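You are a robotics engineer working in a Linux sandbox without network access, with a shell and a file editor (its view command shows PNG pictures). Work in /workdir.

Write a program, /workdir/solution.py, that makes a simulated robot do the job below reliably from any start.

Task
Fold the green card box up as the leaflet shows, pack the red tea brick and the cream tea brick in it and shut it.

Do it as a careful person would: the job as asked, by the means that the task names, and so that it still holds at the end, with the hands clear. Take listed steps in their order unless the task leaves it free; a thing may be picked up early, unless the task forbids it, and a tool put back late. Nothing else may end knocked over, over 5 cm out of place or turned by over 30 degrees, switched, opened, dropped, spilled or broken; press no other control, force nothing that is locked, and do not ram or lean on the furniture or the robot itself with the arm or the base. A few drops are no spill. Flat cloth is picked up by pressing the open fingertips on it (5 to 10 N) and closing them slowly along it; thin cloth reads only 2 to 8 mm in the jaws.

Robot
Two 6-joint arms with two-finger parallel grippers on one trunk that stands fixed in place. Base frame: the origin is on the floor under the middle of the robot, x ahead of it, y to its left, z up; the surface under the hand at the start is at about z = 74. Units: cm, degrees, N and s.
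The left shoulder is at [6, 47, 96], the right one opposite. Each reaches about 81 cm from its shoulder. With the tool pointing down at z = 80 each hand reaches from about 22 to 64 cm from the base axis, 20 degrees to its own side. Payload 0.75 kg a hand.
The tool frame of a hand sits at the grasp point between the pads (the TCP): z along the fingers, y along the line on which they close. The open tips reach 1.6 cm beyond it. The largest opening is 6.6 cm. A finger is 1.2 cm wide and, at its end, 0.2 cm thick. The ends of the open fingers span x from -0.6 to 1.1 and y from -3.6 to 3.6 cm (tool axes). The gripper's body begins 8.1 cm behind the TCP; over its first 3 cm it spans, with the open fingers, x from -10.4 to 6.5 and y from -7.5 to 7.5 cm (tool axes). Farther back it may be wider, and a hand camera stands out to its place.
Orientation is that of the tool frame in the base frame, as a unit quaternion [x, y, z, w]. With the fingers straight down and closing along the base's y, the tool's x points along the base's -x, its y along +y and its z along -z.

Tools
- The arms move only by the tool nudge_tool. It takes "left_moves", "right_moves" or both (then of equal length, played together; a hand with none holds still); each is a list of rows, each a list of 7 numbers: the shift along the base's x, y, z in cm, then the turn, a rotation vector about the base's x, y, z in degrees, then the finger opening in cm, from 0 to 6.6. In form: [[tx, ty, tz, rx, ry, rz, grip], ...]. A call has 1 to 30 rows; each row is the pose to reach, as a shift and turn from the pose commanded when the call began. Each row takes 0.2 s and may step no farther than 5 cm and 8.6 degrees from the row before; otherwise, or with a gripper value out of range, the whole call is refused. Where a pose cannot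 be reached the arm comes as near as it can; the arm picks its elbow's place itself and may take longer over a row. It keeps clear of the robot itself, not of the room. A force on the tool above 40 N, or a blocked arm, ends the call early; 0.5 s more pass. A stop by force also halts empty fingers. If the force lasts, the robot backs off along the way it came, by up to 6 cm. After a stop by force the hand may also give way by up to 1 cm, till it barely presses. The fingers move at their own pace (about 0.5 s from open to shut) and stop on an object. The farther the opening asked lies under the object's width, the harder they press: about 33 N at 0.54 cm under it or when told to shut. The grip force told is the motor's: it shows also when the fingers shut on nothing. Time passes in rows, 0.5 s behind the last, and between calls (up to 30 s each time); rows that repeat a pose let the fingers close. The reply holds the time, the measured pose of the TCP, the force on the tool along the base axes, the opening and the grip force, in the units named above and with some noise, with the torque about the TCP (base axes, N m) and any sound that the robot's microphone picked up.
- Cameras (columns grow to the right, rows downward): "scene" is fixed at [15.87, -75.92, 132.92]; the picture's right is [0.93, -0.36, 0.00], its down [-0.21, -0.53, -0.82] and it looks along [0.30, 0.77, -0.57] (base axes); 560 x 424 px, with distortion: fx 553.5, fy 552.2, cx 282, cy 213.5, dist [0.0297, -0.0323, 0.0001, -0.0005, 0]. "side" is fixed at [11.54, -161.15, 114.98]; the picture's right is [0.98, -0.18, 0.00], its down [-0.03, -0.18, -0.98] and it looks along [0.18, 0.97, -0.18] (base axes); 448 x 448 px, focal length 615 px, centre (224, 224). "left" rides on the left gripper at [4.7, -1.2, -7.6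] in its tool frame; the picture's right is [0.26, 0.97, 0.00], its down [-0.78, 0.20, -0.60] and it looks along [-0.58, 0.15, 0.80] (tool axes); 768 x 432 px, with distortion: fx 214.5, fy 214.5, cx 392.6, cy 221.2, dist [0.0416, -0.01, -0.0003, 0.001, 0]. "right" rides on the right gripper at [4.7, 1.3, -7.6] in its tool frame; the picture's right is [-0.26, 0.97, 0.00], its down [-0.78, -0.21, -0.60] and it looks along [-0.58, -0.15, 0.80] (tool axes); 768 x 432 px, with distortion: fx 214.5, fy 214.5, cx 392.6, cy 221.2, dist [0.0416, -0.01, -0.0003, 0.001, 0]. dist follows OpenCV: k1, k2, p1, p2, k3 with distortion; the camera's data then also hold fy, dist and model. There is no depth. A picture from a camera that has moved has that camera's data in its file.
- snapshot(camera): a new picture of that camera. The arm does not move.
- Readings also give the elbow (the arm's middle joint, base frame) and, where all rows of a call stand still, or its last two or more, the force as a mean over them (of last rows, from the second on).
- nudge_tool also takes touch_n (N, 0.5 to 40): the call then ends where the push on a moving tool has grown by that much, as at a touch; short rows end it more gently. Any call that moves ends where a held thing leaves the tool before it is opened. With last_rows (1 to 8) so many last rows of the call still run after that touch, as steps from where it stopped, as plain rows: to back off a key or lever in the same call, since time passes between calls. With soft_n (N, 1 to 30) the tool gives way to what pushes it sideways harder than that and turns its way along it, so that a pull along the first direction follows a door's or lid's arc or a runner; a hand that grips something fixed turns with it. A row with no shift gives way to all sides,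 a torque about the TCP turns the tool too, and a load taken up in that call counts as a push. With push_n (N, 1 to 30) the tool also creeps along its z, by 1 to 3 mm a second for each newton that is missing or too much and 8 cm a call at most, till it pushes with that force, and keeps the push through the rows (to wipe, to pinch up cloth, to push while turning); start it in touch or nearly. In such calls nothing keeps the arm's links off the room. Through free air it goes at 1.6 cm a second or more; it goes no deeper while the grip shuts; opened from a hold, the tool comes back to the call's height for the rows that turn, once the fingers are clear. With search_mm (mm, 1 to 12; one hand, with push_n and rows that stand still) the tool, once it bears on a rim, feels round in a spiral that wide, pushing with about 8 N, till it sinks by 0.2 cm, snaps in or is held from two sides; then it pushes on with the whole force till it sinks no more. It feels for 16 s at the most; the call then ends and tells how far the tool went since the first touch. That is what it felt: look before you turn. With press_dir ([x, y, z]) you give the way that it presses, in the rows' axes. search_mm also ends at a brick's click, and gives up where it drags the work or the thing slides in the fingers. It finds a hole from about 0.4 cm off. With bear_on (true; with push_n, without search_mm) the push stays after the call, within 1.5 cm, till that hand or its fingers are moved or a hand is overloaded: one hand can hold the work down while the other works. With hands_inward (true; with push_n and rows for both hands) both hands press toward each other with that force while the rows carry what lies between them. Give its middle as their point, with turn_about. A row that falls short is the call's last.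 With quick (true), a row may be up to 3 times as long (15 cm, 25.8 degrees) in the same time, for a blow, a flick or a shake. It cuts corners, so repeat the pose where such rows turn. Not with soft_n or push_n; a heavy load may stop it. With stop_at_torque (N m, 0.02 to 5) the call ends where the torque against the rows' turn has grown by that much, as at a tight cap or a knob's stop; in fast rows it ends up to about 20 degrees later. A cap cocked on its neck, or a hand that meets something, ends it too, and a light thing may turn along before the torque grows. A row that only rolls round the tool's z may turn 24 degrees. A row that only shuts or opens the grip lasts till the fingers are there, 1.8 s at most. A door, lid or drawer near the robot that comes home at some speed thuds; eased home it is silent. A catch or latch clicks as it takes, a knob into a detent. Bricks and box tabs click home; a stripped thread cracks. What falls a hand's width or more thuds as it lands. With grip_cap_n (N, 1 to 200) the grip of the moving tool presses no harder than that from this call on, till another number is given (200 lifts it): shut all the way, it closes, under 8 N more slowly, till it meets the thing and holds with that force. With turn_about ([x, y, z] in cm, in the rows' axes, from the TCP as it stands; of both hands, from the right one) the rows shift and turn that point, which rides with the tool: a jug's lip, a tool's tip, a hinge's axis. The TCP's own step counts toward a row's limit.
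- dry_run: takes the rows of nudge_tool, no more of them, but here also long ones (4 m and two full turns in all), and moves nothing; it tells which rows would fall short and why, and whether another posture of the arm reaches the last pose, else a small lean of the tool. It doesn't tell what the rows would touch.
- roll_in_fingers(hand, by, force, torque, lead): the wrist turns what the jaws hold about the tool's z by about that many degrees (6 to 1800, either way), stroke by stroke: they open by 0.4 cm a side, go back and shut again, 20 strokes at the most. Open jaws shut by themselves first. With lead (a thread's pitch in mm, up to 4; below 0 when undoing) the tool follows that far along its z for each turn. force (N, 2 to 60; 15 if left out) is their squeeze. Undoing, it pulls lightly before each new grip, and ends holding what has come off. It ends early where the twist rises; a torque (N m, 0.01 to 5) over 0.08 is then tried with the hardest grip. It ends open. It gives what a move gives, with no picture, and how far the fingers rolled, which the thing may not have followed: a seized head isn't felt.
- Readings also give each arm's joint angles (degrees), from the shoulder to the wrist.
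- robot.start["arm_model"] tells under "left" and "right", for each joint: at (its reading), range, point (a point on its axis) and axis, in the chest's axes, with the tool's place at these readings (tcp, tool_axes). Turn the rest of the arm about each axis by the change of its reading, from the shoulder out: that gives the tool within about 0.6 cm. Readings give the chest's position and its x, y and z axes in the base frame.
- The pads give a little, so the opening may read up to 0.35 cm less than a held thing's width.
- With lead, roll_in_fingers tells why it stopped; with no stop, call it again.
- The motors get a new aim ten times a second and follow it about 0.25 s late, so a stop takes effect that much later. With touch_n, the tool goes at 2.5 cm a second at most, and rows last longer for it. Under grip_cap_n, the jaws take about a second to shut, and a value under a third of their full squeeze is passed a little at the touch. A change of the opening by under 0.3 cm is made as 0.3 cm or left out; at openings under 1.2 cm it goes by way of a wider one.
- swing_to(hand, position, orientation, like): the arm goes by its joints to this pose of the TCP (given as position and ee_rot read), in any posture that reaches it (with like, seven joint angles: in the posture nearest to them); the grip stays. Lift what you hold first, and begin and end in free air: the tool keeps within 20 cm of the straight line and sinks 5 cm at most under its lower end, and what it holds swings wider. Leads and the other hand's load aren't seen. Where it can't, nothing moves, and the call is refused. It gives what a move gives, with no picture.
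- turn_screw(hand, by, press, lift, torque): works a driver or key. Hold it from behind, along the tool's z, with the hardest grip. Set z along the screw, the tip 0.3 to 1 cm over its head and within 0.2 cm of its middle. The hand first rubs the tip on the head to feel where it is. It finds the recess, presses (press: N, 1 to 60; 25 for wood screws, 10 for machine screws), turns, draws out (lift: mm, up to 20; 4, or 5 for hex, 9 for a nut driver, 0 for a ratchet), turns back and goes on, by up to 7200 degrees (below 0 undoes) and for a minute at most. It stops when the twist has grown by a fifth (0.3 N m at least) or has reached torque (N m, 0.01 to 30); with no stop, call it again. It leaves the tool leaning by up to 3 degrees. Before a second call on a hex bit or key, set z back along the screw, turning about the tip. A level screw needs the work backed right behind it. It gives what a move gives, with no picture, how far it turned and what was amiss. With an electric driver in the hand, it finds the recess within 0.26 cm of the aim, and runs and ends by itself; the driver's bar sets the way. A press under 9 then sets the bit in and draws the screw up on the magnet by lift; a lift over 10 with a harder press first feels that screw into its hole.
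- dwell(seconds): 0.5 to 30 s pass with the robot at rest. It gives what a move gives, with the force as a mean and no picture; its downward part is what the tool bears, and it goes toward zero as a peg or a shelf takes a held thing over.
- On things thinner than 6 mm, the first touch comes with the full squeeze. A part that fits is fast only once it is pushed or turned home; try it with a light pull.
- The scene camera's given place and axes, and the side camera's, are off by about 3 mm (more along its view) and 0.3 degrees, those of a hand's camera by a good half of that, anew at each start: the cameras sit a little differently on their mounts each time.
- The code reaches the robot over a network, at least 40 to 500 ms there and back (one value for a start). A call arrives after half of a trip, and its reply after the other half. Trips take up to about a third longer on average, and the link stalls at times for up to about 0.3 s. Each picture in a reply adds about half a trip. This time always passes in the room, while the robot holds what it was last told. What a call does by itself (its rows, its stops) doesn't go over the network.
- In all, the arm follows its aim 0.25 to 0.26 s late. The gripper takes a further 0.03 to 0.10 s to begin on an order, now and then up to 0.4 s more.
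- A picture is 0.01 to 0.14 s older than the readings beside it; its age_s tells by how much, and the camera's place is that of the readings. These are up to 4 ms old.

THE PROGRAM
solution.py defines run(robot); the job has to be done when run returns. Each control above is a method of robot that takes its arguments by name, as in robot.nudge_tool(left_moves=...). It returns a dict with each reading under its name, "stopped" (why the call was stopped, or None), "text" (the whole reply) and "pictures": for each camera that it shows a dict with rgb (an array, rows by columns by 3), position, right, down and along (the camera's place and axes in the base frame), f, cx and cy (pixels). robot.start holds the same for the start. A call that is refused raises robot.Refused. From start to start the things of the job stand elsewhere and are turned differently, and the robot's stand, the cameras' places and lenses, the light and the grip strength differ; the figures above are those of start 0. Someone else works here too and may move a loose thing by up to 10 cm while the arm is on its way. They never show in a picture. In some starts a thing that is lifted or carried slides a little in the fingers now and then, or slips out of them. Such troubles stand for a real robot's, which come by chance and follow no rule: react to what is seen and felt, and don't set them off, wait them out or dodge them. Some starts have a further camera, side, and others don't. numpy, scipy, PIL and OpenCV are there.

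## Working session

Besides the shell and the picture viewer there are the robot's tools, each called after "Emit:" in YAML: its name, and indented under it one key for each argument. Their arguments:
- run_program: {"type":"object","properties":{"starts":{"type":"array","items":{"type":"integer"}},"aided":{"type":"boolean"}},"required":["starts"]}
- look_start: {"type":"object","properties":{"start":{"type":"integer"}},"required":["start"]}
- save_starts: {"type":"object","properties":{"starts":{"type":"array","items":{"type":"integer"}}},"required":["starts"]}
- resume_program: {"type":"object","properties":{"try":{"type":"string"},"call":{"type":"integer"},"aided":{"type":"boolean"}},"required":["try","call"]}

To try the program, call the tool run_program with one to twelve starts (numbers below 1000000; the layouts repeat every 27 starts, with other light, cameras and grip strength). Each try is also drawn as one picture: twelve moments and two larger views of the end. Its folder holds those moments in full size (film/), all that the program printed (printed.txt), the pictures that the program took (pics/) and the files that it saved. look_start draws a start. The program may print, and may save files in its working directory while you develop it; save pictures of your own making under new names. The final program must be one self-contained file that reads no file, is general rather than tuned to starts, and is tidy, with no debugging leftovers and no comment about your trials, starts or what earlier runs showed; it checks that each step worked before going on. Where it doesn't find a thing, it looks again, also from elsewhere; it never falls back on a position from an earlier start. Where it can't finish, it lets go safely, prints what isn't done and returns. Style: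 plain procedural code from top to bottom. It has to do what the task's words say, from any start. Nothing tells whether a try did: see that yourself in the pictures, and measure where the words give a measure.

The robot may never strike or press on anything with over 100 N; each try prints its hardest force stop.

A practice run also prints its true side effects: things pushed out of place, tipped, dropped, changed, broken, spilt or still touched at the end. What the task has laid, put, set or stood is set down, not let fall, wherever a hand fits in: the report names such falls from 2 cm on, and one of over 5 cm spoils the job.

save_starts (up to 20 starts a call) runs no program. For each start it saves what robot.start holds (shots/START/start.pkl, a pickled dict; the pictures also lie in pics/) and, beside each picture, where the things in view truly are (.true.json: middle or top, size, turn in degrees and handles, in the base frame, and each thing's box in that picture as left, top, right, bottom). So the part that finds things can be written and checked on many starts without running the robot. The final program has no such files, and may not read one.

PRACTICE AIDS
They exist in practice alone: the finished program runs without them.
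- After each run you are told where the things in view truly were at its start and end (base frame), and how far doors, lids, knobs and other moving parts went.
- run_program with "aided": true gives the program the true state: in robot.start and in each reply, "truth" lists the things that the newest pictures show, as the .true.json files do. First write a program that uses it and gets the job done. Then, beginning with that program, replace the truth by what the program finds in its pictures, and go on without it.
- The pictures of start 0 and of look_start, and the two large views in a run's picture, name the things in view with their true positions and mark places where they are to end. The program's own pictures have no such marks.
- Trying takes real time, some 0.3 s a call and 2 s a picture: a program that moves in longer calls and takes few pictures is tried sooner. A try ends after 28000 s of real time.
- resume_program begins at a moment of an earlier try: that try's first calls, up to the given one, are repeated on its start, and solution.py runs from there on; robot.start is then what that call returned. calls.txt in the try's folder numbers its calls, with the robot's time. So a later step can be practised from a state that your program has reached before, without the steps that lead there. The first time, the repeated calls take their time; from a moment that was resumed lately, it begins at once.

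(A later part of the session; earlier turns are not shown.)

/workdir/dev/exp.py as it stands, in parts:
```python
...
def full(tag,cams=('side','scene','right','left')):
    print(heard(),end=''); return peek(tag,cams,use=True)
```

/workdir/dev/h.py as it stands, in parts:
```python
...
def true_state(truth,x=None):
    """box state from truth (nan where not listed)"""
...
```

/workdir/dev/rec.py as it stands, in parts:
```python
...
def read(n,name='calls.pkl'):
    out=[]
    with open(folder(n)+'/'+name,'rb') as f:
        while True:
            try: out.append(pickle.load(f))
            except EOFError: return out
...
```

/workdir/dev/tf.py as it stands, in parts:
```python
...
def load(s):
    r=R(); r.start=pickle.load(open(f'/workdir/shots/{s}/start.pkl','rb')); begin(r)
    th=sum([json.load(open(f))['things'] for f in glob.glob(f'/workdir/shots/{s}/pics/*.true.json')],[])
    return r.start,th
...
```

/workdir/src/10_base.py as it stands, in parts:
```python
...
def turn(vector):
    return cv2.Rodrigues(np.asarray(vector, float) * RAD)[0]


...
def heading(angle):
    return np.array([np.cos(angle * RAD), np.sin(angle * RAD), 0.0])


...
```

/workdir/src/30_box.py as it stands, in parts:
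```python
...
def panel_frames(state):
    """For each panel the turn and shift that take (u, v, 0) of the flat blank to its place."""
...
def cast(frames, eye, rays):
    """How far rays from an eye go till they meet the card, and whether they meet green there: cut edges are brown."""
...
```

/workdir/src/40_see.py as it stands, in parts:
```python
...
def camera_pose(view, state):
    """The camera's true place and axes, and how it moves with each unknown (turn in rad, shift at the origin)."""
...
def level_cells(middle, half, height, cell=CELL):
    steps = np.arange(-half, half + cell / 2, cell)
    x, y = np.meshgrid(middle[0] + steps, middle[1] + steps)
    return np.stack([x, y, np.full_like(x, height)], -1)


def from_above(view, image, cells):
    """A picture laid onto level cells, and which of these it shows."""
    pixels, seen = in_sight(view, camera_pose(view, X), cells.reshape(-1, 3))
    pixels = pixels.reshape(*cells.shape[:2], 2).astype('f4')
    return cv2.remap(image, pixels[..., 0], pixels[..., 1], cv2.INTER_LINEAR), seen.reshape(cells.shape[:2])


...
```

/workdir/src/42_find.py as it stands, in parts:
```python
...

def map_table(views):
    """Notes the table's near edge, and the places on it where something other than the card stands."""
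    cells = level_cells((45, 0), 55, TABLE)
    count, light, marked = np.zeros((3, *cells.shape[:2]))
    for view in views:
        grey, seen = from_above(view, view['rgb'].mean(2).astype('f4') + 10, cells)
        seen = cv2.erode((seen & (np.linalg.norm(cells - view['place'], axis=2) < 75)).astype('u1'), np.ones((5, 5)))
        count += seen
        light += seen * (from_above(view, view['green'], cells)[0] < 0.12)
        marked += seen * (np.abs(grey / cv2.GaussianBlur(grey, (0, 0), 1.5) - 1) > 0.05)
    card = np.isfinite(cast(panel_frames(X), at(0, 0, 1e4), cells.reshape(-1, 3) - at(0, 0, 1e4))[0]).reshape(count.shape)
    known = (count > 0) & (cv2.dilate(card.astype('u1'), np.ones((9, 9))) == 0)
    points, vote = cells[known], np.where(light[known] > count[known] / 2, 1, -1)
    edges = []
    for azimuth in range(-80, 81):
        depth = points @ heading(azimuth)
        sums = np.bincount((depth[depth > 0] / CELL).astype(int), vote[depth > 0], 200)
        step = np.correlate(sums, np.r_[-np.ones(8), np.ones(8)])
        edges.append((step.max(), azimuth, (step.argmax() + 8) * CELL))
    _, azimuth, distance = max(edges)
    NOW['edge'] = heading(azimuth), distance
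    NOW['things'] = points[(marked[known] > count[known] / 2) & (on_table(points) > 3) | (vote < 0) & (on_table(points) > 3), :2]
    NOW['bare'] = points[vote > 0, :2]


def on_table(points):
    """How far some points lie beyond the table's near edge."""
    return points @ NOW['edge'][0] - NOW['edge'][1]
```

```bash
cd /workdir && cat src/70_front.py src/75_bricks.py src/80_lid.py dev/exp.py dev/h.py dev/rec.py dev/ts.py dev/tf.py dev/show.py; cat solution.py
```

```text
# ---------------------------------------------------------------- the double front wall

WALL = ('front', 'top', 'inner')
# the three angles to go through while creasing the top of the wall, each with its push along u and h
HEM = (((55, 8, 7), (-3, -7)), ((55, 14, 12), (-9, -12)), ((52, 30, 11), (-10, -12)), ((40, 58, 11), (-10, -10)),
       ((6, 106, 10), (-7, -3)), ((3, 60, 5), (3, -8)), ((0, 64, 14), (11, -7)), ((0, 68, 32), (13, -7)),
       ((0, 70, 52), (13, -7)), ((8, 54, 21), (0, 0)))


def on_edge(style, angle, back=0.0):
    """Tool pose with the outer fingertip against the front panel's edge, the panel raised as a whole to an angle."""
    M = across(toward(1, 0, 0), -15, style)
    cos, sin = ray(angle) * (8.83 + back)
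    return at(6.92 + cos, 0, sin + corner(style)) - M @ tip_of(style[0], 5), M, 5.0


def on_inner_wall(style, angles, grip, back=0.0):
    """Tool pose with the fingers on either face of the inner wall."""
    place = on_panel('inner', (13.7 + corner(style), 0), dict(zip(WALL, angles)))[0]
    M = across(toward(1, 0, 0), max(sum(angles), 36) - 90, style)
    return place - M @ TIP - across(toward(1, 0, 0), sum(angles) - 90, (1, 0))[:, 2] * back, M, grip


def behind_wall(style, angle, back=0.0):
    """Tool pose with the open jaws round the front panel, the outer finger behind the front wall."""
    M = across(toward(1, 0, 0), -30, style)
    cos, sin = ray(max(angle, 55))
    apex = on_panel('front', (11.4, 0), dict(front=angle))[0]
    tip = apex + toward(sin, 0, -cos) * CARD / 2 - toward(cos, 0, sin) * 1.5 + toward(back, 0, 0)
    tip += toward(cos, 0, sin) / sin * max(TABLE + 0.25 - tip[2], 0)
    return tip + EZ * corner(style) - M @ tip_of(style[0], 6.6), M, 6.6


def compass(style, u, h):
    """Tool pose with the inner fingertip at a place and the outer one, lower down, behind the upright front wall."""
    span, drop = 7.15 - u, max(h - np.interp(h, (1.9, 3.0, 4.8, 7.0), (1.3, 1.6, 2.7, 3.5)), 0)
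    grip, M = np.hypot(span, drop), across(toward(1, 0, 0), -np.arctan2(drop, span) / RAD, style)
    return at(u, 0, h + corner(style)) - M @ tip_of(-style[0], grip), M, grip


def rolling(style, curl):
    """The same with the inner fingertip on the inner wall, which is curled over by an angle."""
    inner = np.interp(curl, (65, 90, 140, 160, 180), (21, 42, 48, 80, 105))
    u, h = np.array([6.92, 4.24]) + ray(90 + curl - inner) * 0.68 + ray(90 + curl) * 3.0 + ray(curl) * CARD / 2
    return compass(style, u, h)


def clamping(style, grip, lean=0.0, height=1.6):
    """Tool pose with the fingers on either side of the double wall."""
    M = across(toward(1, 0, 0), lean, style)
    return at(6.58, 0, height + corner(style)) - M @ TIP, M, grip


def lift_front(hand, style):
    """Presses a fingertip against the edge of the front panel and carries it up and over."""
    rest = max(X[ANGLE['front']] - 8, 0)
    p, M, grip = on_edge(style, rest, 0.9)
    rise(hand, TABLE + 9)
    swing(hand, p + EZ * 6, M, grip)
    go(hand, p + EZ * 0.8)
    settle(hand)
    ARM[hand]['spot'] = tip_of(style[0], grip)
    if rest < 3:
        go(hand, p, push=-EZ * 3)
        go(hand, *on_edge(style, 0), push=toward(-9, 0, -1.5))
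        go(hand, *on_edge(style, 3), push=toward(-8, 0, 2), rest=0)
        go(hand, *on_edge(style, 18), push=toward(-8, 0, 1), pace=0.6, rest=0)
        tell(hand,'18'); peek('',(hand,))
    follow(hand, [on_edge(style, angle, np.interp(angle, (25, 62), (0, -1.2))) for angle in np.linspace(25, 62, 8)],
           push=toward(-3, 0, 0), pace=1.0)
    tell(hand,'62'); peek('',(hand,))
    go(hand, *on_edge(style, 35, 2), push=(0, 0, 0))


def hem(hand, style):
    """Pinches the inner wall and works both creases of the wall's top; the way it pushes picks the one that gives."""
    angles = np.array([X[ANGLE[name]] for name in WALL])
    go(hand, *on_inner_wall(style, angles, 2.0, 3.5))
    settle(hand, 0.2)
    go(hand, *on_inner_wall(style, angles, 2.0))
    go(hand, grip=0)
    ARM[hand]['spot'] = TIP + EZ * 2
    for goal, (u, h) in HEM:
        follow(hand, [on_inner_wall(style, step, 0) for step in np.linspace(angles, goal, 6)[1:]],
               push=toward(u, 0, h), spin=6)
        angles = goal
        peek(str(goal),(hand,))
    go(hand, grip=2.4)
    go(hand, *on_inner_wall(style, angles, 2.4, 4))


def raise_front(hand, style):
    """Pushes the front wall upright from behind and brings the other finger over the inner wall."""
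    rest = X[ANGLE['front']]
    p, M, grip = behind_wall(style, rest, 1.0)
    follow(hand, [(p - M[:, 2] * 8, M, grip), (p + EZ * 0.3, M, grip)])
    settle(hand, 0.2)
    ARM[hand]['spot'] = tip_of(style[0], grip)
    go(hand, *behind_wall(style, rest), push=toward(-3, 0, 0))
    for start, goal in ((rest, 30), (30, 60), (60, 87)):
        cos, sin = ray(goal)
        follow(hand, [behind_wall(style, angle) for angle in np.linspace(start, goal, 4)[1:]],
               push=toward(-5 * sin - 2 * cos, 0, 3 * cos), pace=0.8, rest=0)
    tell(hand,'87'); peek('',(hand,))
    ARM[hand]['spot'] = TIP
    follow(hand, [compass(style, 2.0, 8.0), compass(style, 3.0, 8.6)], pace=0.8, push=toward(-3, 0, 0))


def roll(hand, style):
    """Curls the inner wall over the ears with one fingertip."""
    follow(hand, [compass(style, 3.8, 7.0)], pace=0.4)
    curl = 65
    for goal, (u, h) in ((95, (-1, -6)), (115, (0, -10)), (130, (0, -8)), (150, (0, -4)), (172, (0, -3))):
        follow(hand, [rolling(style, step) for step in np.linspace(curl, goal, 4)[1:]], push=toward(u, 0, h), pace=0.4)
        curl = goal
        tell(hand,f'{goal}'); print('   ',local(fingertip(hand,-style[0])),heard(),end=' '); peek('',(hand,))
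        for force in (13, 17, 21):
            if goal == 130 and fingertip(hand, -style[0])[2] > TABLE + 3.3:
                go(hand, push=-EZ * force)
                tell(hand,f'{force}'); peek('',(hand,))
        if goal == 95:
            unpin(other(hand))
            shift(other(hand), toward(-8, 0, 3))


def latch(hand, style):
    """Squeezes the double wall and strokes the inner one down till the tabs click into their slots."""
    heard_before = NOW['clicks']
    for squeeze in (16, 22, 200, 13, 19):
        go(hand, *clamping(style, 1.7, -3, 2.4), push=(0, 0, 0))
        go(hand, grip=0, grip_cap_n=squeeze, rest=3)
        tell(hand,f'sq {squeeze}'); print(heard(),end=''); peek('',(hand,))
        go(hand, *clamping(style, 0, 0, 2.2), push=-EZ * 14, rest=0)
        go(hand, *clamping(style, 0, 18, 1.2), push=-EZ * 19, spin=3)
        tell(hand,f'stroke'); print(heard(),end=''); peek('',(hand,))
        go(hand, grip=1.7, grip_cap_n=200, push=(0, 0, 0))
        if NOW['clicks'] > heard_before:
            return True
    return False
# ---------------------------------------------------------------- the tea bricks

BRICK = np.array([9.0, 4.4, 1.7])
BEDS = (-2.6, 2.6)  # where the bricks' middles go along u


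def on_brick(brick, style, grip, lift=0.0):
    """Tool pose with the fingers on the long sides of a brick (x, y, yaw) that is some way above the table."""
    M = across(heading(brick[2] - 90), 0, style)
    return np.array([*brick[:2], TABLE + 0.4 + corner(style) + lift]) - M @ TIP, M, grip


def bed(k):
    return np.array([*at(BEDS[k], 1.3, 0)[:2], X[2] + 90])


def carry_way(brick, goal, style):
    poses = np.linspace(brick, goal, 6)
    return ([on_brick(brick, style, 0)] + [on_brick(pose, style, 0, 4.9) for pose in poses] + [on_brick(goal, style, 0, CARD)])


def plan_carry(hand, brick, goal):
    best = None
    for half_turn in (0, 180):
        start = np.array([*brick[:2], goal[2] + wrap(brick[2] + half_turn - goal[2])])
        spare, style = best_style(hand, lambda style: carry_way(start, goal, style))
        spare -= abs(start[2] - goal[2]) / 1000
        best = (spare, start, style) if best is None or spare > best[0] else best
    return best


def carry(hand, brick, goal, style):
    rise(hand, TABLE + 10)
    swing(hand, *on_brick(brick, style, 6.6, 5))
    settle(hand, 0.25)
    go(hand, *on_brick(brick, style, 6.6))
    go(hand, grip=0, grip_cap_n=14)
    near = goal + (brick - goal) * min(19 / np.linalg.norm((brick - goal)[:2]), 1)
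    follow(hand, [on_brick(brick, style, 0, 2.4)] + [on_brick(pose, style, 0, 2.4) for pose in np.linspace(brick, near, 4)[1:]]
           + [on_brick(pose, style, 0, 5.1) for pose in np.linspace(near, goal, 5)], carrying=True)
    settle(hand, 0.15)
    go(hand, *on_brick(goal, style, 0, CARD), push=-EZ * 2, pace=0.8, carrying=True)
    go(hand, grip=BRICK[1] + 0.6, grip_cap_n=200, push=(0, 0, 0))
    go(hand, *on_brick(goal, style, BRICK[1] + 0.6, 7), pace=1.0)
# ---------------------------------------------------------------- the back wall and the lid

def holding_flap(flip, back, flap, grip, away=0.0):
    """Tool pose with the fingers on either face of the flap."""
    return pinching('flap', (-25.3, 0), (1, 0), flip, grip, dict(back=back, lid=0, flap=flap), away)


def behind_lid(back, lid, away=0.0, ahead=0.0, depth=None):
    """Tool pose with the shut fingers against the lid's outer face: at its end while it is low, then near its crease."""
    end, own = on_panel('lid', (-23.8, 0), dict(back=back, lid=lid))
    tilt = np.interp(back + lid, (25, 70, 120, 180), (22, 36, 36, 25))
    depth = np.interp(back + lid, (72, 100), (2.5, 7.3)) if depth is None else depth
    M, (cos, sin) = leaning(X[2], tilt), ray(max(back + lid, 104 - tilt))
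    out = toward(-sin, 0, -cos)
    tip = end + toward(cos, 0, -sin) * depth + out * (CARD / 2 + 0.6 * abs(out @ M[:, 0]) + away)
    return tip + toward(ahead, 0, 0) - M @ TIP, M, 0.0


def hold_front(hand, style):
    rise(hand, TABLE + 10)
    swing(hand, *clamping(style, 3.2, 0, 7.5))
    settle(hand, 0.3)
    go(hand, *clamping(style, 3.2, 0, 1.2))
    go(hand, grip=0)
    ARM[hand]['spot'] = TIP
    go(hand, *clamping(style, 0, 5, 1.2), push=-EZ * 7)


def let_go_front(hand, style):
    go(hand, *clamping(style, 3.2, 0, 1.2), push=(0, 0, 0))
    go(hand, *clamping(style, 3.2, 0, 7.5))


def lift_lid(hand, flip):
    """Lifts the lid and the back wall by the flap."""
    flap = X[ANGLE['flap']]
    rise(hand, TABLE + 9)
    swing(hand, *holding_flap(flip, 0, flap, 3, 5))
    settle(hand, 0.3)
    go(hand, *holding_flap(flip, 0, flap, 3))
    go(hand, grip=0)
    ARM[hand]['spot'] = TIP
    for back in (12, 24, 36, 48):
        cos, sin = ray(back)
        go(hand, *holding_flap(flip, back, flap + (88 - flap) * back / 48, 0),
           push=toward(2 * sin - 3 * cos, 0, 2 * cos + 3 * sin), rest=0)
    tell(hand,'48'); peek('',(hand,'side','scene'))
    NOW['robot'].dwell(seconds=5)
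    go(hand, *holding_flap(flip, 28, flap - 3, 0), push=(0, 0, 0))
    go(hand, grip=3.5)
    go(hand, *holding_flap(flip, 28, flap - 3, 3.5, 5))


def push_back_up(hand):
    """Gets behind the lid and pushes till the back wall stands."""
    back, lid = X[ANGLE['back']] - 4, X[ANGLE['lid']]
    p, M, grip = behind_lid(back, lid, 2.0)
    rise(hand, p[2] + 10)
    swing(hand, p + EZ * 9, M, grip)
    go(hand, p)
    ARM[hand]['spot'] = TIP
    follow(hand, [behind_lid(back + (92 - back) * f, lid + 12 * f, ahead=0.8 * f) for f in np.linspace(0, 1, 14)])
    tell(hand,'90'); peek('',(hand,'side','scene'))


def raise_back(hand):
    lid = X[ANGLE['lid']]
    push_back_up(hand)
    NOW['robot'].dwell(seconds=10)
    follow(hand, [behind_lid(back, lid) for back in np.linspace(90, 48, 8)] + [behind_lid(48, lid, 1.5)])
    shift(hand, EZ * 8)


def plan_fence(hand):
    """The best way for a hand to stand before the front wall, clear of the lid's sweep: room and pose."""
    card = np.vstack([raised_card(dict(back=90, lid=lid)) for lid in range(20, 91, 10)])
    other_way, best = [behind_lid(90, 50), behind_lid(90, 90), behind_lid(90, 90, depth=2.0)], (-np.inf, None)
    for skew in (0, 20, 40, 60, 80):
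        for tilt in (18, 26, 34, 42):
            for roll in (0, 45, -45, 90, -90, 135, -135):
                M = leaning(own_way(hand, at(8, 0, 0)) + skew, tilt, roll)
                p = at(8.1, 0, 0.4) - M @ TIP
                most = min(1.5, margin(hand, [(p, M), (p - M[:, 2] * 6, M)]) / 2 - 1) - 0.005 * tilt
                if most > best[0]:
                    spare = min(most, gap_to_body((p, M), card) - 1, room(hand, [(p, M)], other_way))
                    best = (spare, (p, M, 0.0)) if spare > best[0] else best
    return best


def shut(hand):
    """Pushes the lid up, over and home."""
    start = X[ANGLE['lid']] + 12
    push_back_up(hand)
    for goal in (35, 50, 60, 70, 80, 90):
        follow(hand, [behind_lid(90, lid, ahead=1.0) for lid in np.linspace(start, goal, 3)[1:]], pace=1.0)
        start = goal
        tell(hand,f'{goal}'); print(heard(),end=''); peek('',(hand,'side','scene'))
    go(hand, *behind_lid(90, 90, depth=2.0), push=toward(2, 0, -5), pace=1.0)
    tell(hand,f'slid'); print(heard(),end=''); peek('',(hand,'side'))
    go(hand, push=-EZ * 12, rest=4)
    tell(hand,f'press'); print(heard(),end=''); peek('',(hand,'side'))
    go(hand, push=(0, 0, 0))
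    shift(hand, EZ * 2, pace=0.4); peek('',(hand,'side'))
    shift(hand, EZ * 10)
from h import *
def cupping(flip,back,lid,away=0.0,ahead=0.0,depth=None,grip=6.6,lean=None):
    end, own = on_panel('lid', (-23.8, 0), dict(back=back, lid=lid))
    lean = np.interp(back + lid, (45, 100, 160, 180), (25, 40, 40, 32)) if lean is None else lean
    depth = np.interp(back + lid, (72, 100, 150), (2.5, 7.3, 8.6)) if depth is None else depth
    M, (cos, sin) = across(toward(1,0,0), lean, (flip,0)), ray(max(back + lid, 113 - lean))
    out = toward(-sin, 0, -cos)
    tip = end + toward(cos, 0, -sin) * depth + out * (CARD / 2 + 0.15 + away)
    return tip + toward(ahead, 0, 0) - M @ tip_of(flip,grip), M, grip
def full(tag,cams=('side','scene','right','left')):
    print(heard(),end=''); return peek(tag,cams,use=True)
"""dev harness: loads src/*.py into one namespace"""
import sys,glob,pickle,time; sys.path.insert(0,'/workdir/dev')
for _f in sorted(glob.glob('/workdir/src/*.py')): exec(compile(open(_f).read(),_f,'exec'))
from rec import Rec,read,unpack,pack
import lib
np.set_printoptions(precision=2,suppress=True,linewidth=200)
TN={'front':'front wall','top':'wall top','inner':'inner wall','back':'back wall','lid':'lid','flap':'lid flap'}
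for m,w in (('+','right'),('-','left')): TN.update({'side'+m:w+' side','front ear'+m:w+' front ear','back ear'+m:w+' back ear','wing'+m:w+' lid wing'})
SHORT={n:n.replace('front ear','fe').replace('back ear','be').replace('side','s').replace('wing','w') for n in NAMES}
def true_state(truth,x=None):
    """box state from truth (nan where not listed)"""
    th=lib.tstate(truth); s=np.full(17,np.nan)
    for n,t in TN.items():
        if t in th: s[ANGLE[n]]=th[t]['now']
    P=[(PANELS[n][1],th[TN[n]]['pivot']) for n in ('front','back','side+','side-') if TN[n] in th]
    if '' in th: P.append(((0,0),th['']['centre']))
    if len(P)>=2:
        a=np.array([complex(*p[0]) for p in P]); b=np.array([complex(*p[1][:2]) for p in P])
        r=((b-b.mean())*(a-a.mean()).conj()).sum(); r/=abs(r); c=b.mean()-r*a.mean(); s[:3]=c.real,c.imag,np.degrees(np.angle(r))
    return s,(th['']['tilt'],th['']['centre'][2]) if '' in th else None
def fmt(s): return f"({s[0]:.2f},{s[1]:.2f},{s[2]:.1f}) "+' '.join(f"{SHORT[n]}={s[ANGLE[n]]:.0f}" for n in NAMES[1:] if abs(s[ANGLE[n]])>=1.5)
def peek(tag='',cams=('scene',),use=False):
    s=np.full(17,np.nan); t=None
    for c in cams:
        r=NOW['robot'].snapshot(camera=c); s1,t1=true_state(r['truth']); s=np.where(np.isnan(s),s1,s); t=t or t1
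    print(f"#{NOW['robot'].n} {tag} TRUE",fmt(s),'' if t is None or (t[0]==0 and t[1]<74.25) else f'tilt {t}')
    if use: X[:17]=np.where(np.isnan(s),X[:17],s)
    return s
def local(p): return turn(EZ*X[2]).T@(p-at(0,0,0))
def tell(h,tag=''):
    p,M=tool(h); a=aimed(h); B=turn(EZ*X[2]).T; r=NOW['reply']
    print(f"#{NOW['robot'].n} {tag} {h[0]} tcp {local(p)} miss {B@(p-a[0])} rot {(B@turn_of(M@a[1].T)).round(1)} F {(B@r[h+'_ft_force']).round(0)} g {r[h+'_grip_width']} {r[h+'_finger_force']}",r['stopped'] or '')
def draw(view,state,sc=1):
    im=cv2.resize(np.ascontiguousarray(view['rgb'][:,:,::-1]),None,fx=sc,fy=sc,interpolation=cv2.INTER_CUBIC); m=cv2.resize(view['hidden'],None,fx=sc,fy=sc)
    im[(m>0)&(cv2.erode(m,np.ones((3,3),'u1'))==0)]=(255,128,0)
    _,pix,nor,_=edges_in_view(view,state,np.ones(len(NAMES),bool))
    if len(pix):
        off,found=find_edges(view,pix,nor,np.full(len(pix),3.0))
        for p,ok in zip((pix+0.5)*sc-0.5,found&(abs(off)<1.2)): cv2.circle(im,(int(p[0]*16),int(p[1]*16)),16,(255,0,255) if ok else (0,0,255),-1,cv2.LINE_AA,4)
    return im
import copy
def snap_state(): return copy.deepcopy((X,COV,ARM,{k:(pack(v) if k=='reply' else v) for k,v in NOW.items() if k not in ('robot','view','views')}))
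def set_state(st):
    X[:],COV[:]=st[:2]
    for h in HANDS: ARM[h].clear(); ARM[h].update({'unsure':np.eye(6)*0.2,**copy.deepcopy(st[2][h])})
    NOW.update(copy.deepcopy(st[3]))
def mark(name):
    n=NOW['robot'].n; print(f'== mark {name} call {n}')
    with open('marks.pkl','ab') as f: pickle.dump((name,n,snap_state()),f)
def restore(robot,run,name):
    _,n,st=[m for m in read(run,'marks.pkl') if (m[0]==name if isinstance(name,str) else m[1]<=name)][-1]
    n=n if isinstance(name,str) else name
    set_state(st); NOW['robot']=Rec(robot,n)
_send=send
def send(*a,**k):
    r=_send(*a,**k)
    if not r: print(f"#{NOW['robot'].n} !! ended early:",NOW['reply']['stopped'],[v for k,v in NOW['reply'].items() if 'out of reach' in k])
    if not r and NOW.get('strict',True) and 'force' in (NOW['reply']['stopped'] or ''): raise SystemExit
    with open('marks.pkl','ab') as f: pickle.dump((NOW['robot'].n,NOW['robot'].n,snap_state()),f)
    return r
def ang(name,cam='left'):
    r=NOW['robot'].snapshot(camera=cam); s=true_state(r['truth'])[0]; X[:17]=np.where(np.isnan(s),X[:17],s); return s[ANGLE[name]]
def look(hand):
    peek('look',(hand,),use=True)
def note(hand,text,name=None):
    if name:
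        r=NOW['robot'].snapshot(camera=hand); t=true_state(r['truth'])[0]; text+=" is "+"/".join(f"{t[ANGLE[n]]:.0f}" for n in (('front','top','inner') if name=='inner' else (name,)))
    print(f"#{NOW['robot'].n}",text)
def calibrate():
    s=true_state(NOW['robot'].start['truth'])[0]
    X[:17]=np.nan_to_num(s); COV[:17,:17]=np.diag(np.r_[.03,.03,.1,[.05]*14]**2)
    for h,o in (('right','left'),('left','right')):
        park(o)
        for u,d,skew,roll,tilt in ((0,20,0,0,0),(4,19,-25,80,20),(-4,19,25,-80,20)):
            update(look_at(h,at(u,0,0),d,skew,roll,tilt))

def heard(): return [l for l in NOW['reply']['text'].split('\n') if any(w in l for w in ('sound','click','hear','thud','micro'))]
def offline(run,name):
    _,n,st=[m for m in read(run,'marks.pkl') if (m[0]==name if isinstance(name,str) else m[1]<=name)][-1]; set_state(st)
import pickle,glob,os,json,sys,io,cv2,numpy as np,time
def pack(r):
    r=dict(r)
    if r.get('pictures'): r['pictures']={k:dict(v,rgb=cv2.imencode('.png',v['rgb'],[cv2.IMWRITE_PNG_COMPRESSION,1])[1]) for k,v in r['pictures'].items()}
    return r
def unpack(r):
    r=dict(r)
    if r.get('pictures'): r['pictures']={k:dict(v,rgb=cv2.imdecode(v['rgb'],1)) for k,v in r['pictures'].items()}
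    return r
def folder(n):
    n=str(n).split('_'); return sorted(glob.glob(f'/workdir/runs/{int(n[0]):03d}_start'+(n[1] if n[1:] else '*')))[0]
def read(n,name='calls.pkl'):
    out=[]
    with open(folder(n)+'/'+name,'rb') as f:
        while True:
            try: out.append(pickle.load(f))
            except EOFError: return out
class Rec:
    """records every reply; numbering goes on from n"""
    def __init__(s,robot,n=0):
        s.rb=robot; s.Refused=robot.Refused; s.n=n; s.f=open('calls.pkl','wb'); s.start=robot.start
        for k in range(n): s.keep(('old',{},{}))
        s.keep(('start',{},pack(s.start)))
    def keep(s,x): pickle.dump(x,s.f); s.f.flush()
    def __getattr__(s,name):
        def call(**kw):
            r=getattr(s.rb,name)(**kw); s.n+=1; s.keep((name,kw,pack(r))); return r
        return call
from h import *
def load(s,run=71):
    V,x,cov,arm,bricks=pickle.load(open(f'/workdir/runs/{run:03d}_start{s}/survey.pkl','rb'))
    X[:]=x; COV[:]=cov; ARM.update(arm); return V,bricks
from h import *
import json
class R: pass
def load(s):
    r=R(); r.start=pickle.load(open(f'/workdir/shots/{s}/start.pkl','rb')); begin(r)
    th=sum([json.load(open(f))['things'] for f in glob.glob(f'/workdir/shots/{s}/pics/*.true.json')],[])
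    return r.start,th
if __name__=='__main__':
  for s in range(27):
    out=[]
    for c in ('scene','left','right'):
        st,th=load(s); T=true_state(th)[0]
        X[:3]=42,5,0; COV[3:17,3:17]=np.eye(14)*0.01; t0=time.time()
        ok=find_box(make_view(c,st['pictures'][c]),25,180); m,n=NOW['fit']
        out.append(f"{c[0]} {int(ok)} {m.sum():3.0f}/{n.sum():3.0f} "+(f"{np.r_[X[:2]-T[:2],wrap(X[2]-T[2])].round(1)}" if ok else ''))
    print(s,' | '.join(out),f'{time.time()-t0:.1f}s')
import sys; sys.path.insert(0,'/workdir/dev')
from rec import *
# show.py RUN cams idx... [-s scale] [-c cols] [-r x0,y0,x1,y1] [-f firstcall]
a=sys.argv[1:]
def opt(k,d):
    if k in a:
        i=a.index(k); v=a[i+1]; del a[i:i+2]; return v
    return d
sc=float(opt('-s',1)); cols=int(opt('-c',2)); crop=opt('-r',None); out=opt('-o','/workdir/v.png'); first=int(opt('-f',0)); last=int(opt('-l',99999))
L=[(n,x) for n,x in enumerate(read(a[0])) if x[0]=='snapshot' and x[1]['camera'] in a[1].split(',') and first<=n<=last]
if a[2:]: L=[(n,x) for n,x in L if str(n) in a[2:]]
ims=[]
for n,x in L:
    cam=x[1]['camera']; im=unpack(x[2])['pictures'][cam]['rgb'][:,:,::-1]
    if cam in('left','right'): im=im[::-1,::-1]
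    if crop: x0,y0,x1,y1=map(int,crop.split(',')); im=im[y0:y1,x0:x1]
    im=cv2.resize(im,None,fx=sc,fy=sc,interpolation=cv2.INTER_CUBIC if sc>1 else cv2.INTER_AREA)
    cv2.putText(im,f'#{n}',(4,16),0,0.55,(0,255,255),2); ims.append(im)
H=max(i.shape[0] for i in ims); Wd=max(i.shape[1] for i in ims)
ims=[cv2.copyMakeBorder(i,0,H-i.shape[0],0,Wd-i.shape[1],0) for i in ims]
while len(ims)%cols: ims.append(ims[0]*0)
cv2.imwrite(out,np.vstack([np.hstack(ims[i:i+cols]) for i in range(0,len(ims),cols)]))
print([n for n,x in L])
import sys; sys.path.insert(0,'/workdir/dev')
from exp import *
def run(robot):
    begin(Rec(robot)); V=[]
    for h in HANDS: park(h)
    X[:3]=42,5,0; COV[3:17,3:17]=np.eye(14)*0.01
    v=take('scene'); V.append(v); ok=find_box(v,25,180); doubt(slice(0,3),(1,1,0.5)); out=[]
    bricks=[t for t in NOW['robot'].snapshot(camera='scene')['truth'] if t['name']=='tea brick']
    for h in ('right','left'):
        for u,d,skew,roll,tilt in ((0,22,0,0,0),(4,20,-25,80,20),(-4,20,25,-80,20),(0,22,0,0,35)):
            v=look_at(h,at(u,0,0),d,skew,roll,tilt); V.append(v); ok=update(v); out.append(f"{int(ok)}:{NOW['fit'][0].sum():.0f}/{NOW['fit'][1].sum():.0f}")
        for az in (62,40,15):
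            az*=1 if h=='right' else -1; p=ARM[h]['shoulder']+heading(az)*36+EZ*6
            swing(h,p,leaning(az,10),6.6); V.append(take(h))
        for b in bricks:
            c=np.array(b['centre'])
            if min(HANDS,key=lambda k:np.linalg.norm(c-ARM[k]['shoulder']))==h: V.append(look_at(h,c,20))
        park(h)
    print(out); pickle.dump((V,X,COV,ARM,bricks),open('survey.pkl','wb'))
```

View /workdir/start0/pics/000_scene.png

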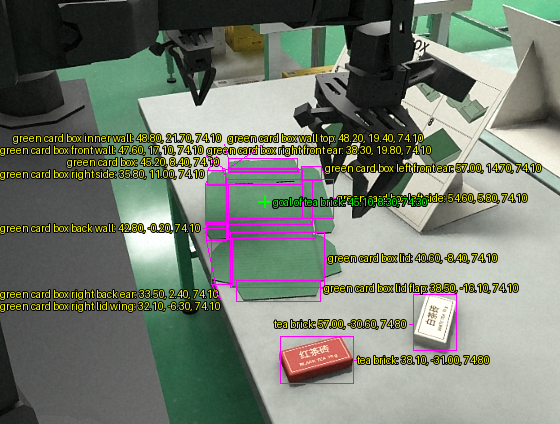

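```bash
cd /workdir && cat > dev/lay.py <<'E'
from tf import *
ims=[]
for s in range(27):
    st,th=load(s); T=true_state(th)[0]; X[:17]=np.nan_to_num(T)
    im=np.full((300,240,3),255,'u1')
    def P(p): return (int(120-p[1]*2),int(230-p[0]*2.2))
    fr=panel_frames(X)
    for k,n in enumerate(NAMES):
        pts=[P(fr[0][k]@[*q,0]+fr[1][k]) for q in PANELS[n][3]]
        cv2.fillPoly(im,[np.array(pts)],(0,100,0) if n in WALL else (0,190,0))
    seen=set()
    for t in th:
        if t['name']=='tea brick':
            c=np.array(t['centre']); y=t['yaw']; 
            pts=[P(c+heading(y)*a*4.5+heading(y+90)*b*2.2) for a,b in ((1,1),(1,-1),(-1,-1),(-1,1))]
            cv2.fillPoly(im,[np.array(pts)],(0,0,200))
        if 'leaflet' in t['name'] and 'l' not in seen:
            seen.add('l'); c=np.array(t['centre']); y=t['yaw']
            pts=[P(c+heading(y)*a*21+heading(y+90)*b*9.5) for a,b in ((1,1),(1,-1),(-1,-1),(-1,1))]
            cv2.polylines(im,[np.array(pts)],True,(200,0,0),1)
            print(s,c,y)
    cv2.line(im,P((17,58)),P((17,-58)),(0,0,0),1)
    for h in HANDS: cv2.circle(im,P(ARM[h]['shoulder']),4,(0,0,0),-1)
    cv2.putText(im,str(s),(4,16),0,0.55,(0,0,0),2); ims.append(im[10:240])
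ims.append(ims[0]*0)
cv2.imwrite('/workdir/v.png',np.vstack([np.hstack(ims[i:i+7]) for i in range(0,28,7)]))
print([t for t in th if t['name'] in('tea brick',) or 'leaf' in t['name']][:4]); print(set(t['name'] for t in th))
E
cd dev && python lay.py
```

```text
11 [74.9 -5.9 87.3] -103.0
12 [61.9 37.9 87.3] -62.0
17 [55.4 44.2 87.3] -47.0
21 [56.5 48.4 87.3] -50.0
[{'name': 'tea brick', 'centre': [53.5, -14.7, 74.8], 'size': [9.0, 4.4, 1.7], 'yaw': 51.0, 'tilt': 0, 'foot_top_z': [74.0, 75.7], 'box': [293, 302, 343, 324]}, {'name': 'tea brick', 'centre': [62.1, 17.1, 74.8], 'size': [9.0, 4.4, 1.7], 'yaw': 143.0, 'tilt': 0, 'foot_top_z': [74.0, 75.7], 'box': [372, 263, 411, 282]}, {'name': 'tea brick', 'centre': [53.5, -14.7, 74.8], 'size': [9.0, 4.4, 1.7], 'yaw': 51.0, 'tilt': 0, 'foot_top_z': [74.0, 75.7], 'box': [302, 291, 341, 313]}, {'name': 'tea brick', 'centre': [62.1, 17.1, 74.8], 'size': [9.0, 4.4, 1.7], 'yaw': 143.0, 'tilt': 0, 'foot_top_z': [74.0, 75.7], 'box': [437, 273, 460, 303]}]
{'green card box right side', 'green card box back wall', 'green card box', 'green card box inside', 'tea brick', 'green card box right front ear', 'green card box left front ear', 'green card box front wall', 'green card box right lid wing', 'green card box right back ear', 'green card box left back ear', 'green card box inner wall', 'green card box left side', 'green card box lid', 'green card box wall top'}
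```

View /workdir/v.png

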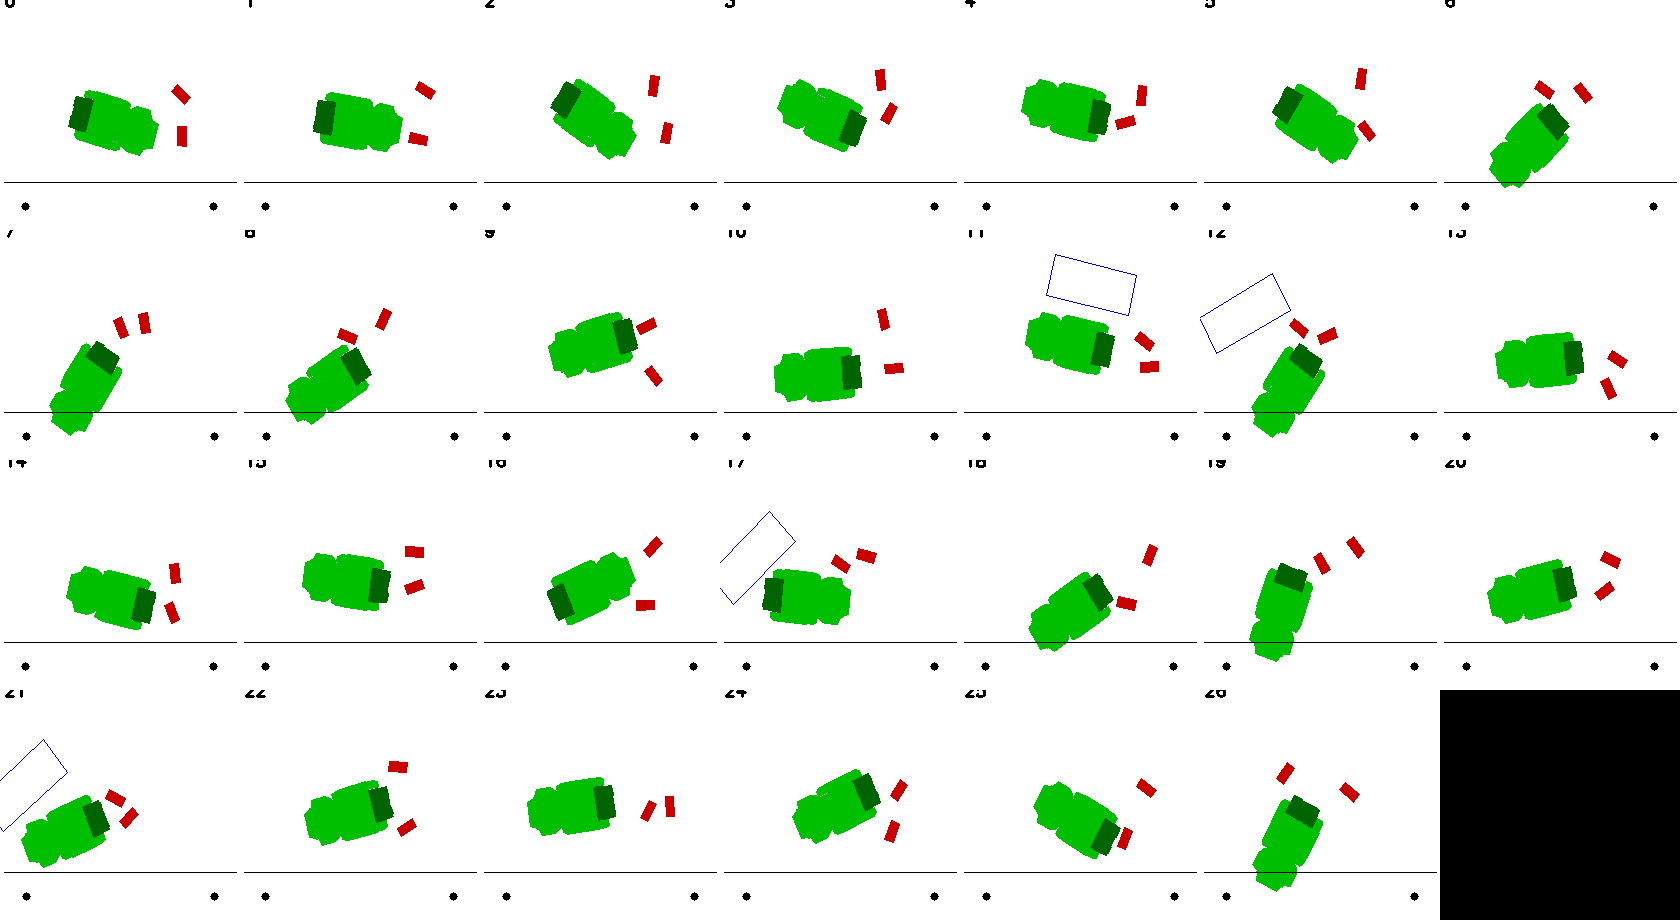

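```bash
cd /workdir && grep -h -i leaflet runs/071_start*/printed.txt | head; ls runs/071_start12; ls runs/071_start12/pics | head -40; cat runs/071_start12/printed.txt | head -20; grep -rh -i "leaflet" runs/071_start*/*.txt runs/071_start*/*.json 2>/dev/null | head -5
```

```text
calls.pkl
calls.txt
film
film.png
marks.pkl
pics
printed.txt
solution.py
survey.pkl
000_left.json
000_left.png
000_right.json
000_right.png
000_scene.json
000_scene.png
000_side.json
000_side.png
004_scene.json
004_scene.png
005_scene.json
005_scene.png
008_right.json
008_right.png
011_right.json
011_right.png
014_right.json
014_right.png
016_right.json
016_right.png
019_right.json
019_right.png
022_right.json
022_right.png
024_right.json
024_right.png
027_right.json
027_right.png
032_left.json
032_left.png
035_left.json
035_left.png
039_left.json
039_left.png
041_left.json
041_left.png
044_left.json
044_left.png
046_left.json
046_left.png
#30 !! ended early: None ["row 1 (row 1: the arm would meet the robot's body; short by 0.5 cm and 1.0 degrees)"]
['1:157/217', '1:131/160', '1:111/190', '1:151/226', '1:173/216', '0:123/238', '1:151/216', '1:125/199']
```

```bash
cd /workdir && for d in runs/071_*; do echo $d $(stat -c '%y' $d/pics/000_left.png $d/printed.txt $d/film.png | cut -c12-19) $(wc -l < $d/calls.txt); done; stat -c '%y %n' solution.py runs/070*/printed.txt; tail -3 runs/071_start12/calls.txt
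cat > dev/sc.py <<'E'
import cv2,numpy as np
ims=[cv2.resize(cv2.imread(f'/workdir/shots/{s}/pics/000_scene.png'),None,fx=.5,fy=.5,interpolation=cv2.INTER_AREA) for s in range(27)]
for s,i in enumerate(ims): cv2.putText(i,str(s),(4,16),0,0.55,(0,255,255),2)
ims.append(ims[0]*0)
cv2.imwrite('/workdir/v.png',np.vstack([np.hstack(ims[i:i+7]) for i in range(0,28,7)]))
E
python dev/sc.py
```

```text
runs/071_start0 00:00:00 16:11:23 00:00:00 41
runs/071_start12 00:00:00 16:11:09 00:00:00 41
runs/071_start17 00:00:00 16:11:23 00:00:00 42
runs/071_start21 00:00:00 16:11:25 00:00:00 45
runs/071_start22 00:00:00 16:11:08 00:00:00 42
runs/071_start26 00:00:00 16:11:44 00:00:00 44
runs/071_start3 00:00:00 16:11:09 00:00:00 42
runs/071_start6 00:00:00 16:11:32 00:00:00 42
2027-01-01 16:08:57.828474651 +0000 solution.py
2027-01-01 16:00:18.148455657 +0000 runs/070_start20/printed.txt
39 90.0 s snapshot
40 91.3 s nudge_tool
41 96.7 s nudge_tool
```

View /workdir/v.png

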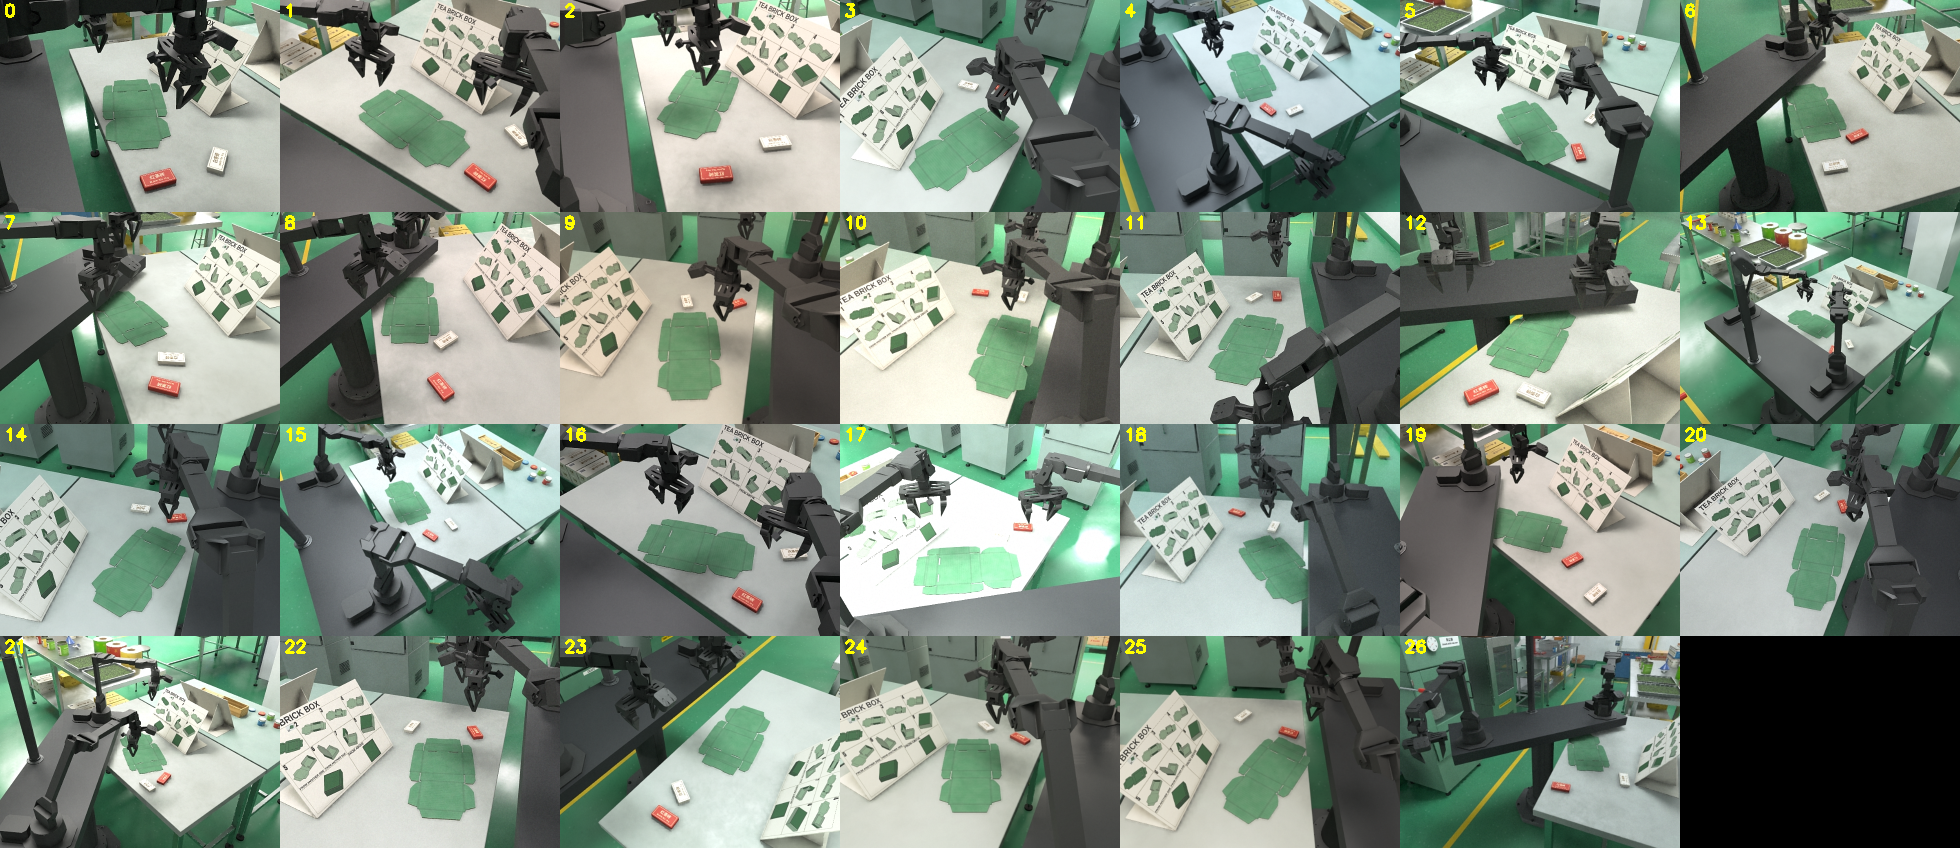

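```bash
cd /workdir && python - <<'E'
import re
s=open('src/42_find.py').read()
s=s[:s.index('def map_table')]+'''def map_table(views):
    """Notes where the bare table was seen, and its near edge, where the green floor gives way to it."""
    cells = level_cells((45, 0), 55, TABLE)
    count, light = np.zeros((2, *cells.shape[:2]), 'f4')
    for view in views:
        green, seen = from_above(view, view['green'], cells)
        seen &= (np.linalg.norm(cells - view['place'], axis=2) < 90) & (from_above(view, view['rgb'].max(2), cells)[0] > 45)
        eye = camera_pose(view, X)[0]
        card = np.isfinite(cast(panel_frames(X), eye, cells.reshape(-1, 3) - eye)[0]).reshape(seen.shape)
        seen = cv2.erode((seen & ~card).astype('u1'), np.ones((5, 5)))
        count, light = count + seen, light + seen * np.clip((0.12 - green) / 0.04, -1, 1)
    vote = light / np.maximum(count, 1)
    rise = [cv2.Sobel(vote, -1, *order) * cv2.erode((count > 0).astype('u1'), np.ones((3, 3))) for order in ((1, 0), (0, 1))]
    edges = []
    for azimuth in range(-80, 81):
        depth, normal = cells @ heading(azimuth), heading(azimuth)
        sums = np.bincount((depth[depth > 0] / CELL).astype(int), (rise[0] * normal[0] + rise[1] * normal[1])[depth > 0])
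        sums = np.convolve(sums[:90], [1, 2, 2, 2, 1], 'same')
        edges.append((sums.max(), azimuth, (sums.argmax() + 0.5) * CELL))
    NOW['edge'] = max(edges)[1:]
    NOW['bare'] = cells[vote > 0, :2]


def on_table(points):
    """How far some points lie beyond the table's near edge."""
    return points @ heading(NOW['edge'][0]) - NOW['edge'][1]


# the leaflet's green drawings, and white places between them: along its foot, and up its board
DRAWINGS = [(-15, 22.4), (-4.7, 23.1), (5.3, 23.1), (15.2, 23.1), (-15, 14.6), (-5, 14), (4.5, 13.8), (15.1, 14.5),
            (-10.2, 5.5), (10, 4.9)]
MARGINS = [(-10, 23), (0.3, 23), (10.2, 23), (-10, 14.5), (-0.2, 14), (9.8, 14), (-18, 5), (0, 5), (18, 5), (-10, 18.5)]
LEAFLET_LEAN, LEAFLET_SIZE = 28, np.array([21.0, 19.0, 26.5])


def find_leaflet(views):
    """Notes the middle of the leaflet's foot and the way it faces from."""
    along, up = np.array(DRAWINGS + MARGINS).T
    signs = np.repeat([1, -1], 10)
    greens = [cv2.GaussianBlur(np.clip(view['green'], 0.02, 0.15), (0, 0), 2) for view in views]
    best = (-np.inf, np.array([65, 15, TABLE]), NOW['edge'][0])
    for half, cell, angles in ((45, 1.5, np.arange(-32, 33, 4)), (2, 0.5, np.arange(-4, 5))):
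        feet, middle = level_cells(best[1], half, TABLE, cell).reshape(-1, 3), best[2]
        for azimuth in middle + angles:
            board = heading(azimuth) * np.sin(LEAFLET_LEAN * RAD) + EZ * np.cos(LEAFLET_LEAN * RAD)
            points = feet[:, None] + along[:, None] * heading(azimuth - 90) + up[:, None] * board
            score = np.zeros(len(feet))
            for view, green in zip(views, greens):
                values, seen = from_above(view, green, points)
                seen &= ((view['place'] - feet) @ np.cross(heading(azimuth - 90), board) > 8)[:, None]
                mean = (values * seen).sum(1, keepdims=True) / np.maximum(seen.sum(1, keepdims=True), 1)
                score += ((values - mean) * seen) @ signs
            best = max(best, (score.max(), feet[score.argmax()], azimuth), key=lambda row: row[0])
    NOW['leaflet'] = best[1:]
    NOW['score'] = best[0]


def gap_to_leaflet(points):
    """How far each of some points is from the leaflet and its stand."""
    foot, azimuth = NOW['leaflet']
    depth, along, height = np.moveaxis((points - foot) @ turn(EZ * azimuth), -1, 0)
    cos, sin = ray(LEAFLET_LEAN)
    return np.max([np.abs(along) - LEAFLET_SIZE[0], depth - LEAFLET_SIZE[1], height - LEAFLET_SIZE[2],
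                   height * sin - depth * cos], axis=0)
'''
open('src/42_find.py','w').write(s)
E
cat > dev/tl.py <<'E'
from ts import *
ims=[]
for s in (17,12,3,6,21,26,0,22):
    V,b=load(s); NOW['reply']=read(f'71_{s}')[-1][2]
    th=[t for c in read(f'71_{s}') for t in c[2].get('truth',[]) if 'leaf' in t['name']]
    high=[v for v in V if v['name']=='scene' or (abs(v['place'][2]-109.6)<3 and abs(abs(v['joints'][v['name']][0])-15)>3)]
    t0=time.time(); map_table(high); t1=time.time(); find_leaflet(high)
    tr=(np.array(th[0]['centre'])-9.5*heading(th[0]['yaw']+90),th[0]['yaw']+90) if th else None
    print(s,len(high),NOW['edge'],NOW['leaflet'],round(NOW['score'],2),tr,f'{t1-t0:.1f} {time.time()-t1:.1f}')
    cells=level_cells((45,0),55,TABLE); im=np.zeros((*cells.shape[:2],3)); n=np.zeros(cells.shape[:2])
    for v in high:
        a,seen=from_above(v,v['rgb'],cells); im+=a*seen[...,None]; n+=seen
    im=(im/np.maximum(n,1)[...,None]).astype('u1')[...,::-1].copy()
    im[abs(on_table(cells))<0.3]=(0,0,255); im[abs(gap_to_leaflet(cells))<0.3]=(255,0,0)
    ims.append(cv2.resize(im.transpose(1,0,2)[::-1,::-1],None,fx=2,fy=2))
cv2.imwrite('/workdir/v.png',np.vstack([np.hstack(ims[i:i+4]) for i in (0,4)]))
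E
cd dev && python tl.py
```

```text
17 5 (44, np.float64(14.75)) (array([48. , 37.5, 74. ]), np.int64(38)) 2.31 (array([48.45, 37.72, 87.3 ]), 43.0) 1.2 0.9
12 5 (45, np.float64(18.75)) (array([52.5, 33. , 74. ]), np.int64(27)) 2.34 (array([53.51, 33.44, 87.3 ]), 28.0) 1.1 0.9
3 5 (0, np.float64(29.75)) (array([68.5,  8.5, 74. ]), np.int64(15)) 3.81 None 1.0 0.8
6 5 (44, np.float64(23.25)) (array([51.5, 42.5, 74. ]), np.int64(53)) 2.72 (array([51.28, 42.81, 87.3 ]), 53.0) 1.0 0.8
21 5 (45, np.float64(18.75)) (array([49.5, 42.5, 74. ]), np.int64(39)) 2.75 (array([49.22, 42.29, 87.3 ]), 40.0) 1.0 0.9
26 5 (45, np.float64(18.75)) (array([54., 36., 74.]), np.int64(37)) 2.7 (array([53.51, 36.88, 87.3 ]), 37.0) 1.0 0.9
0 5 (0, np.float64(29.25)) (array([64.5, 10. , 74. ]), np.int64(9)) 3.88 (array([63.79,  9.48, 87.3 ]), 8.0) 1.1 0.9
22 5 (-1, np.float64(24.25)) (array([70., 18., 74.]), np.int64(-7)) 3.71 None 1.1 0.9
```

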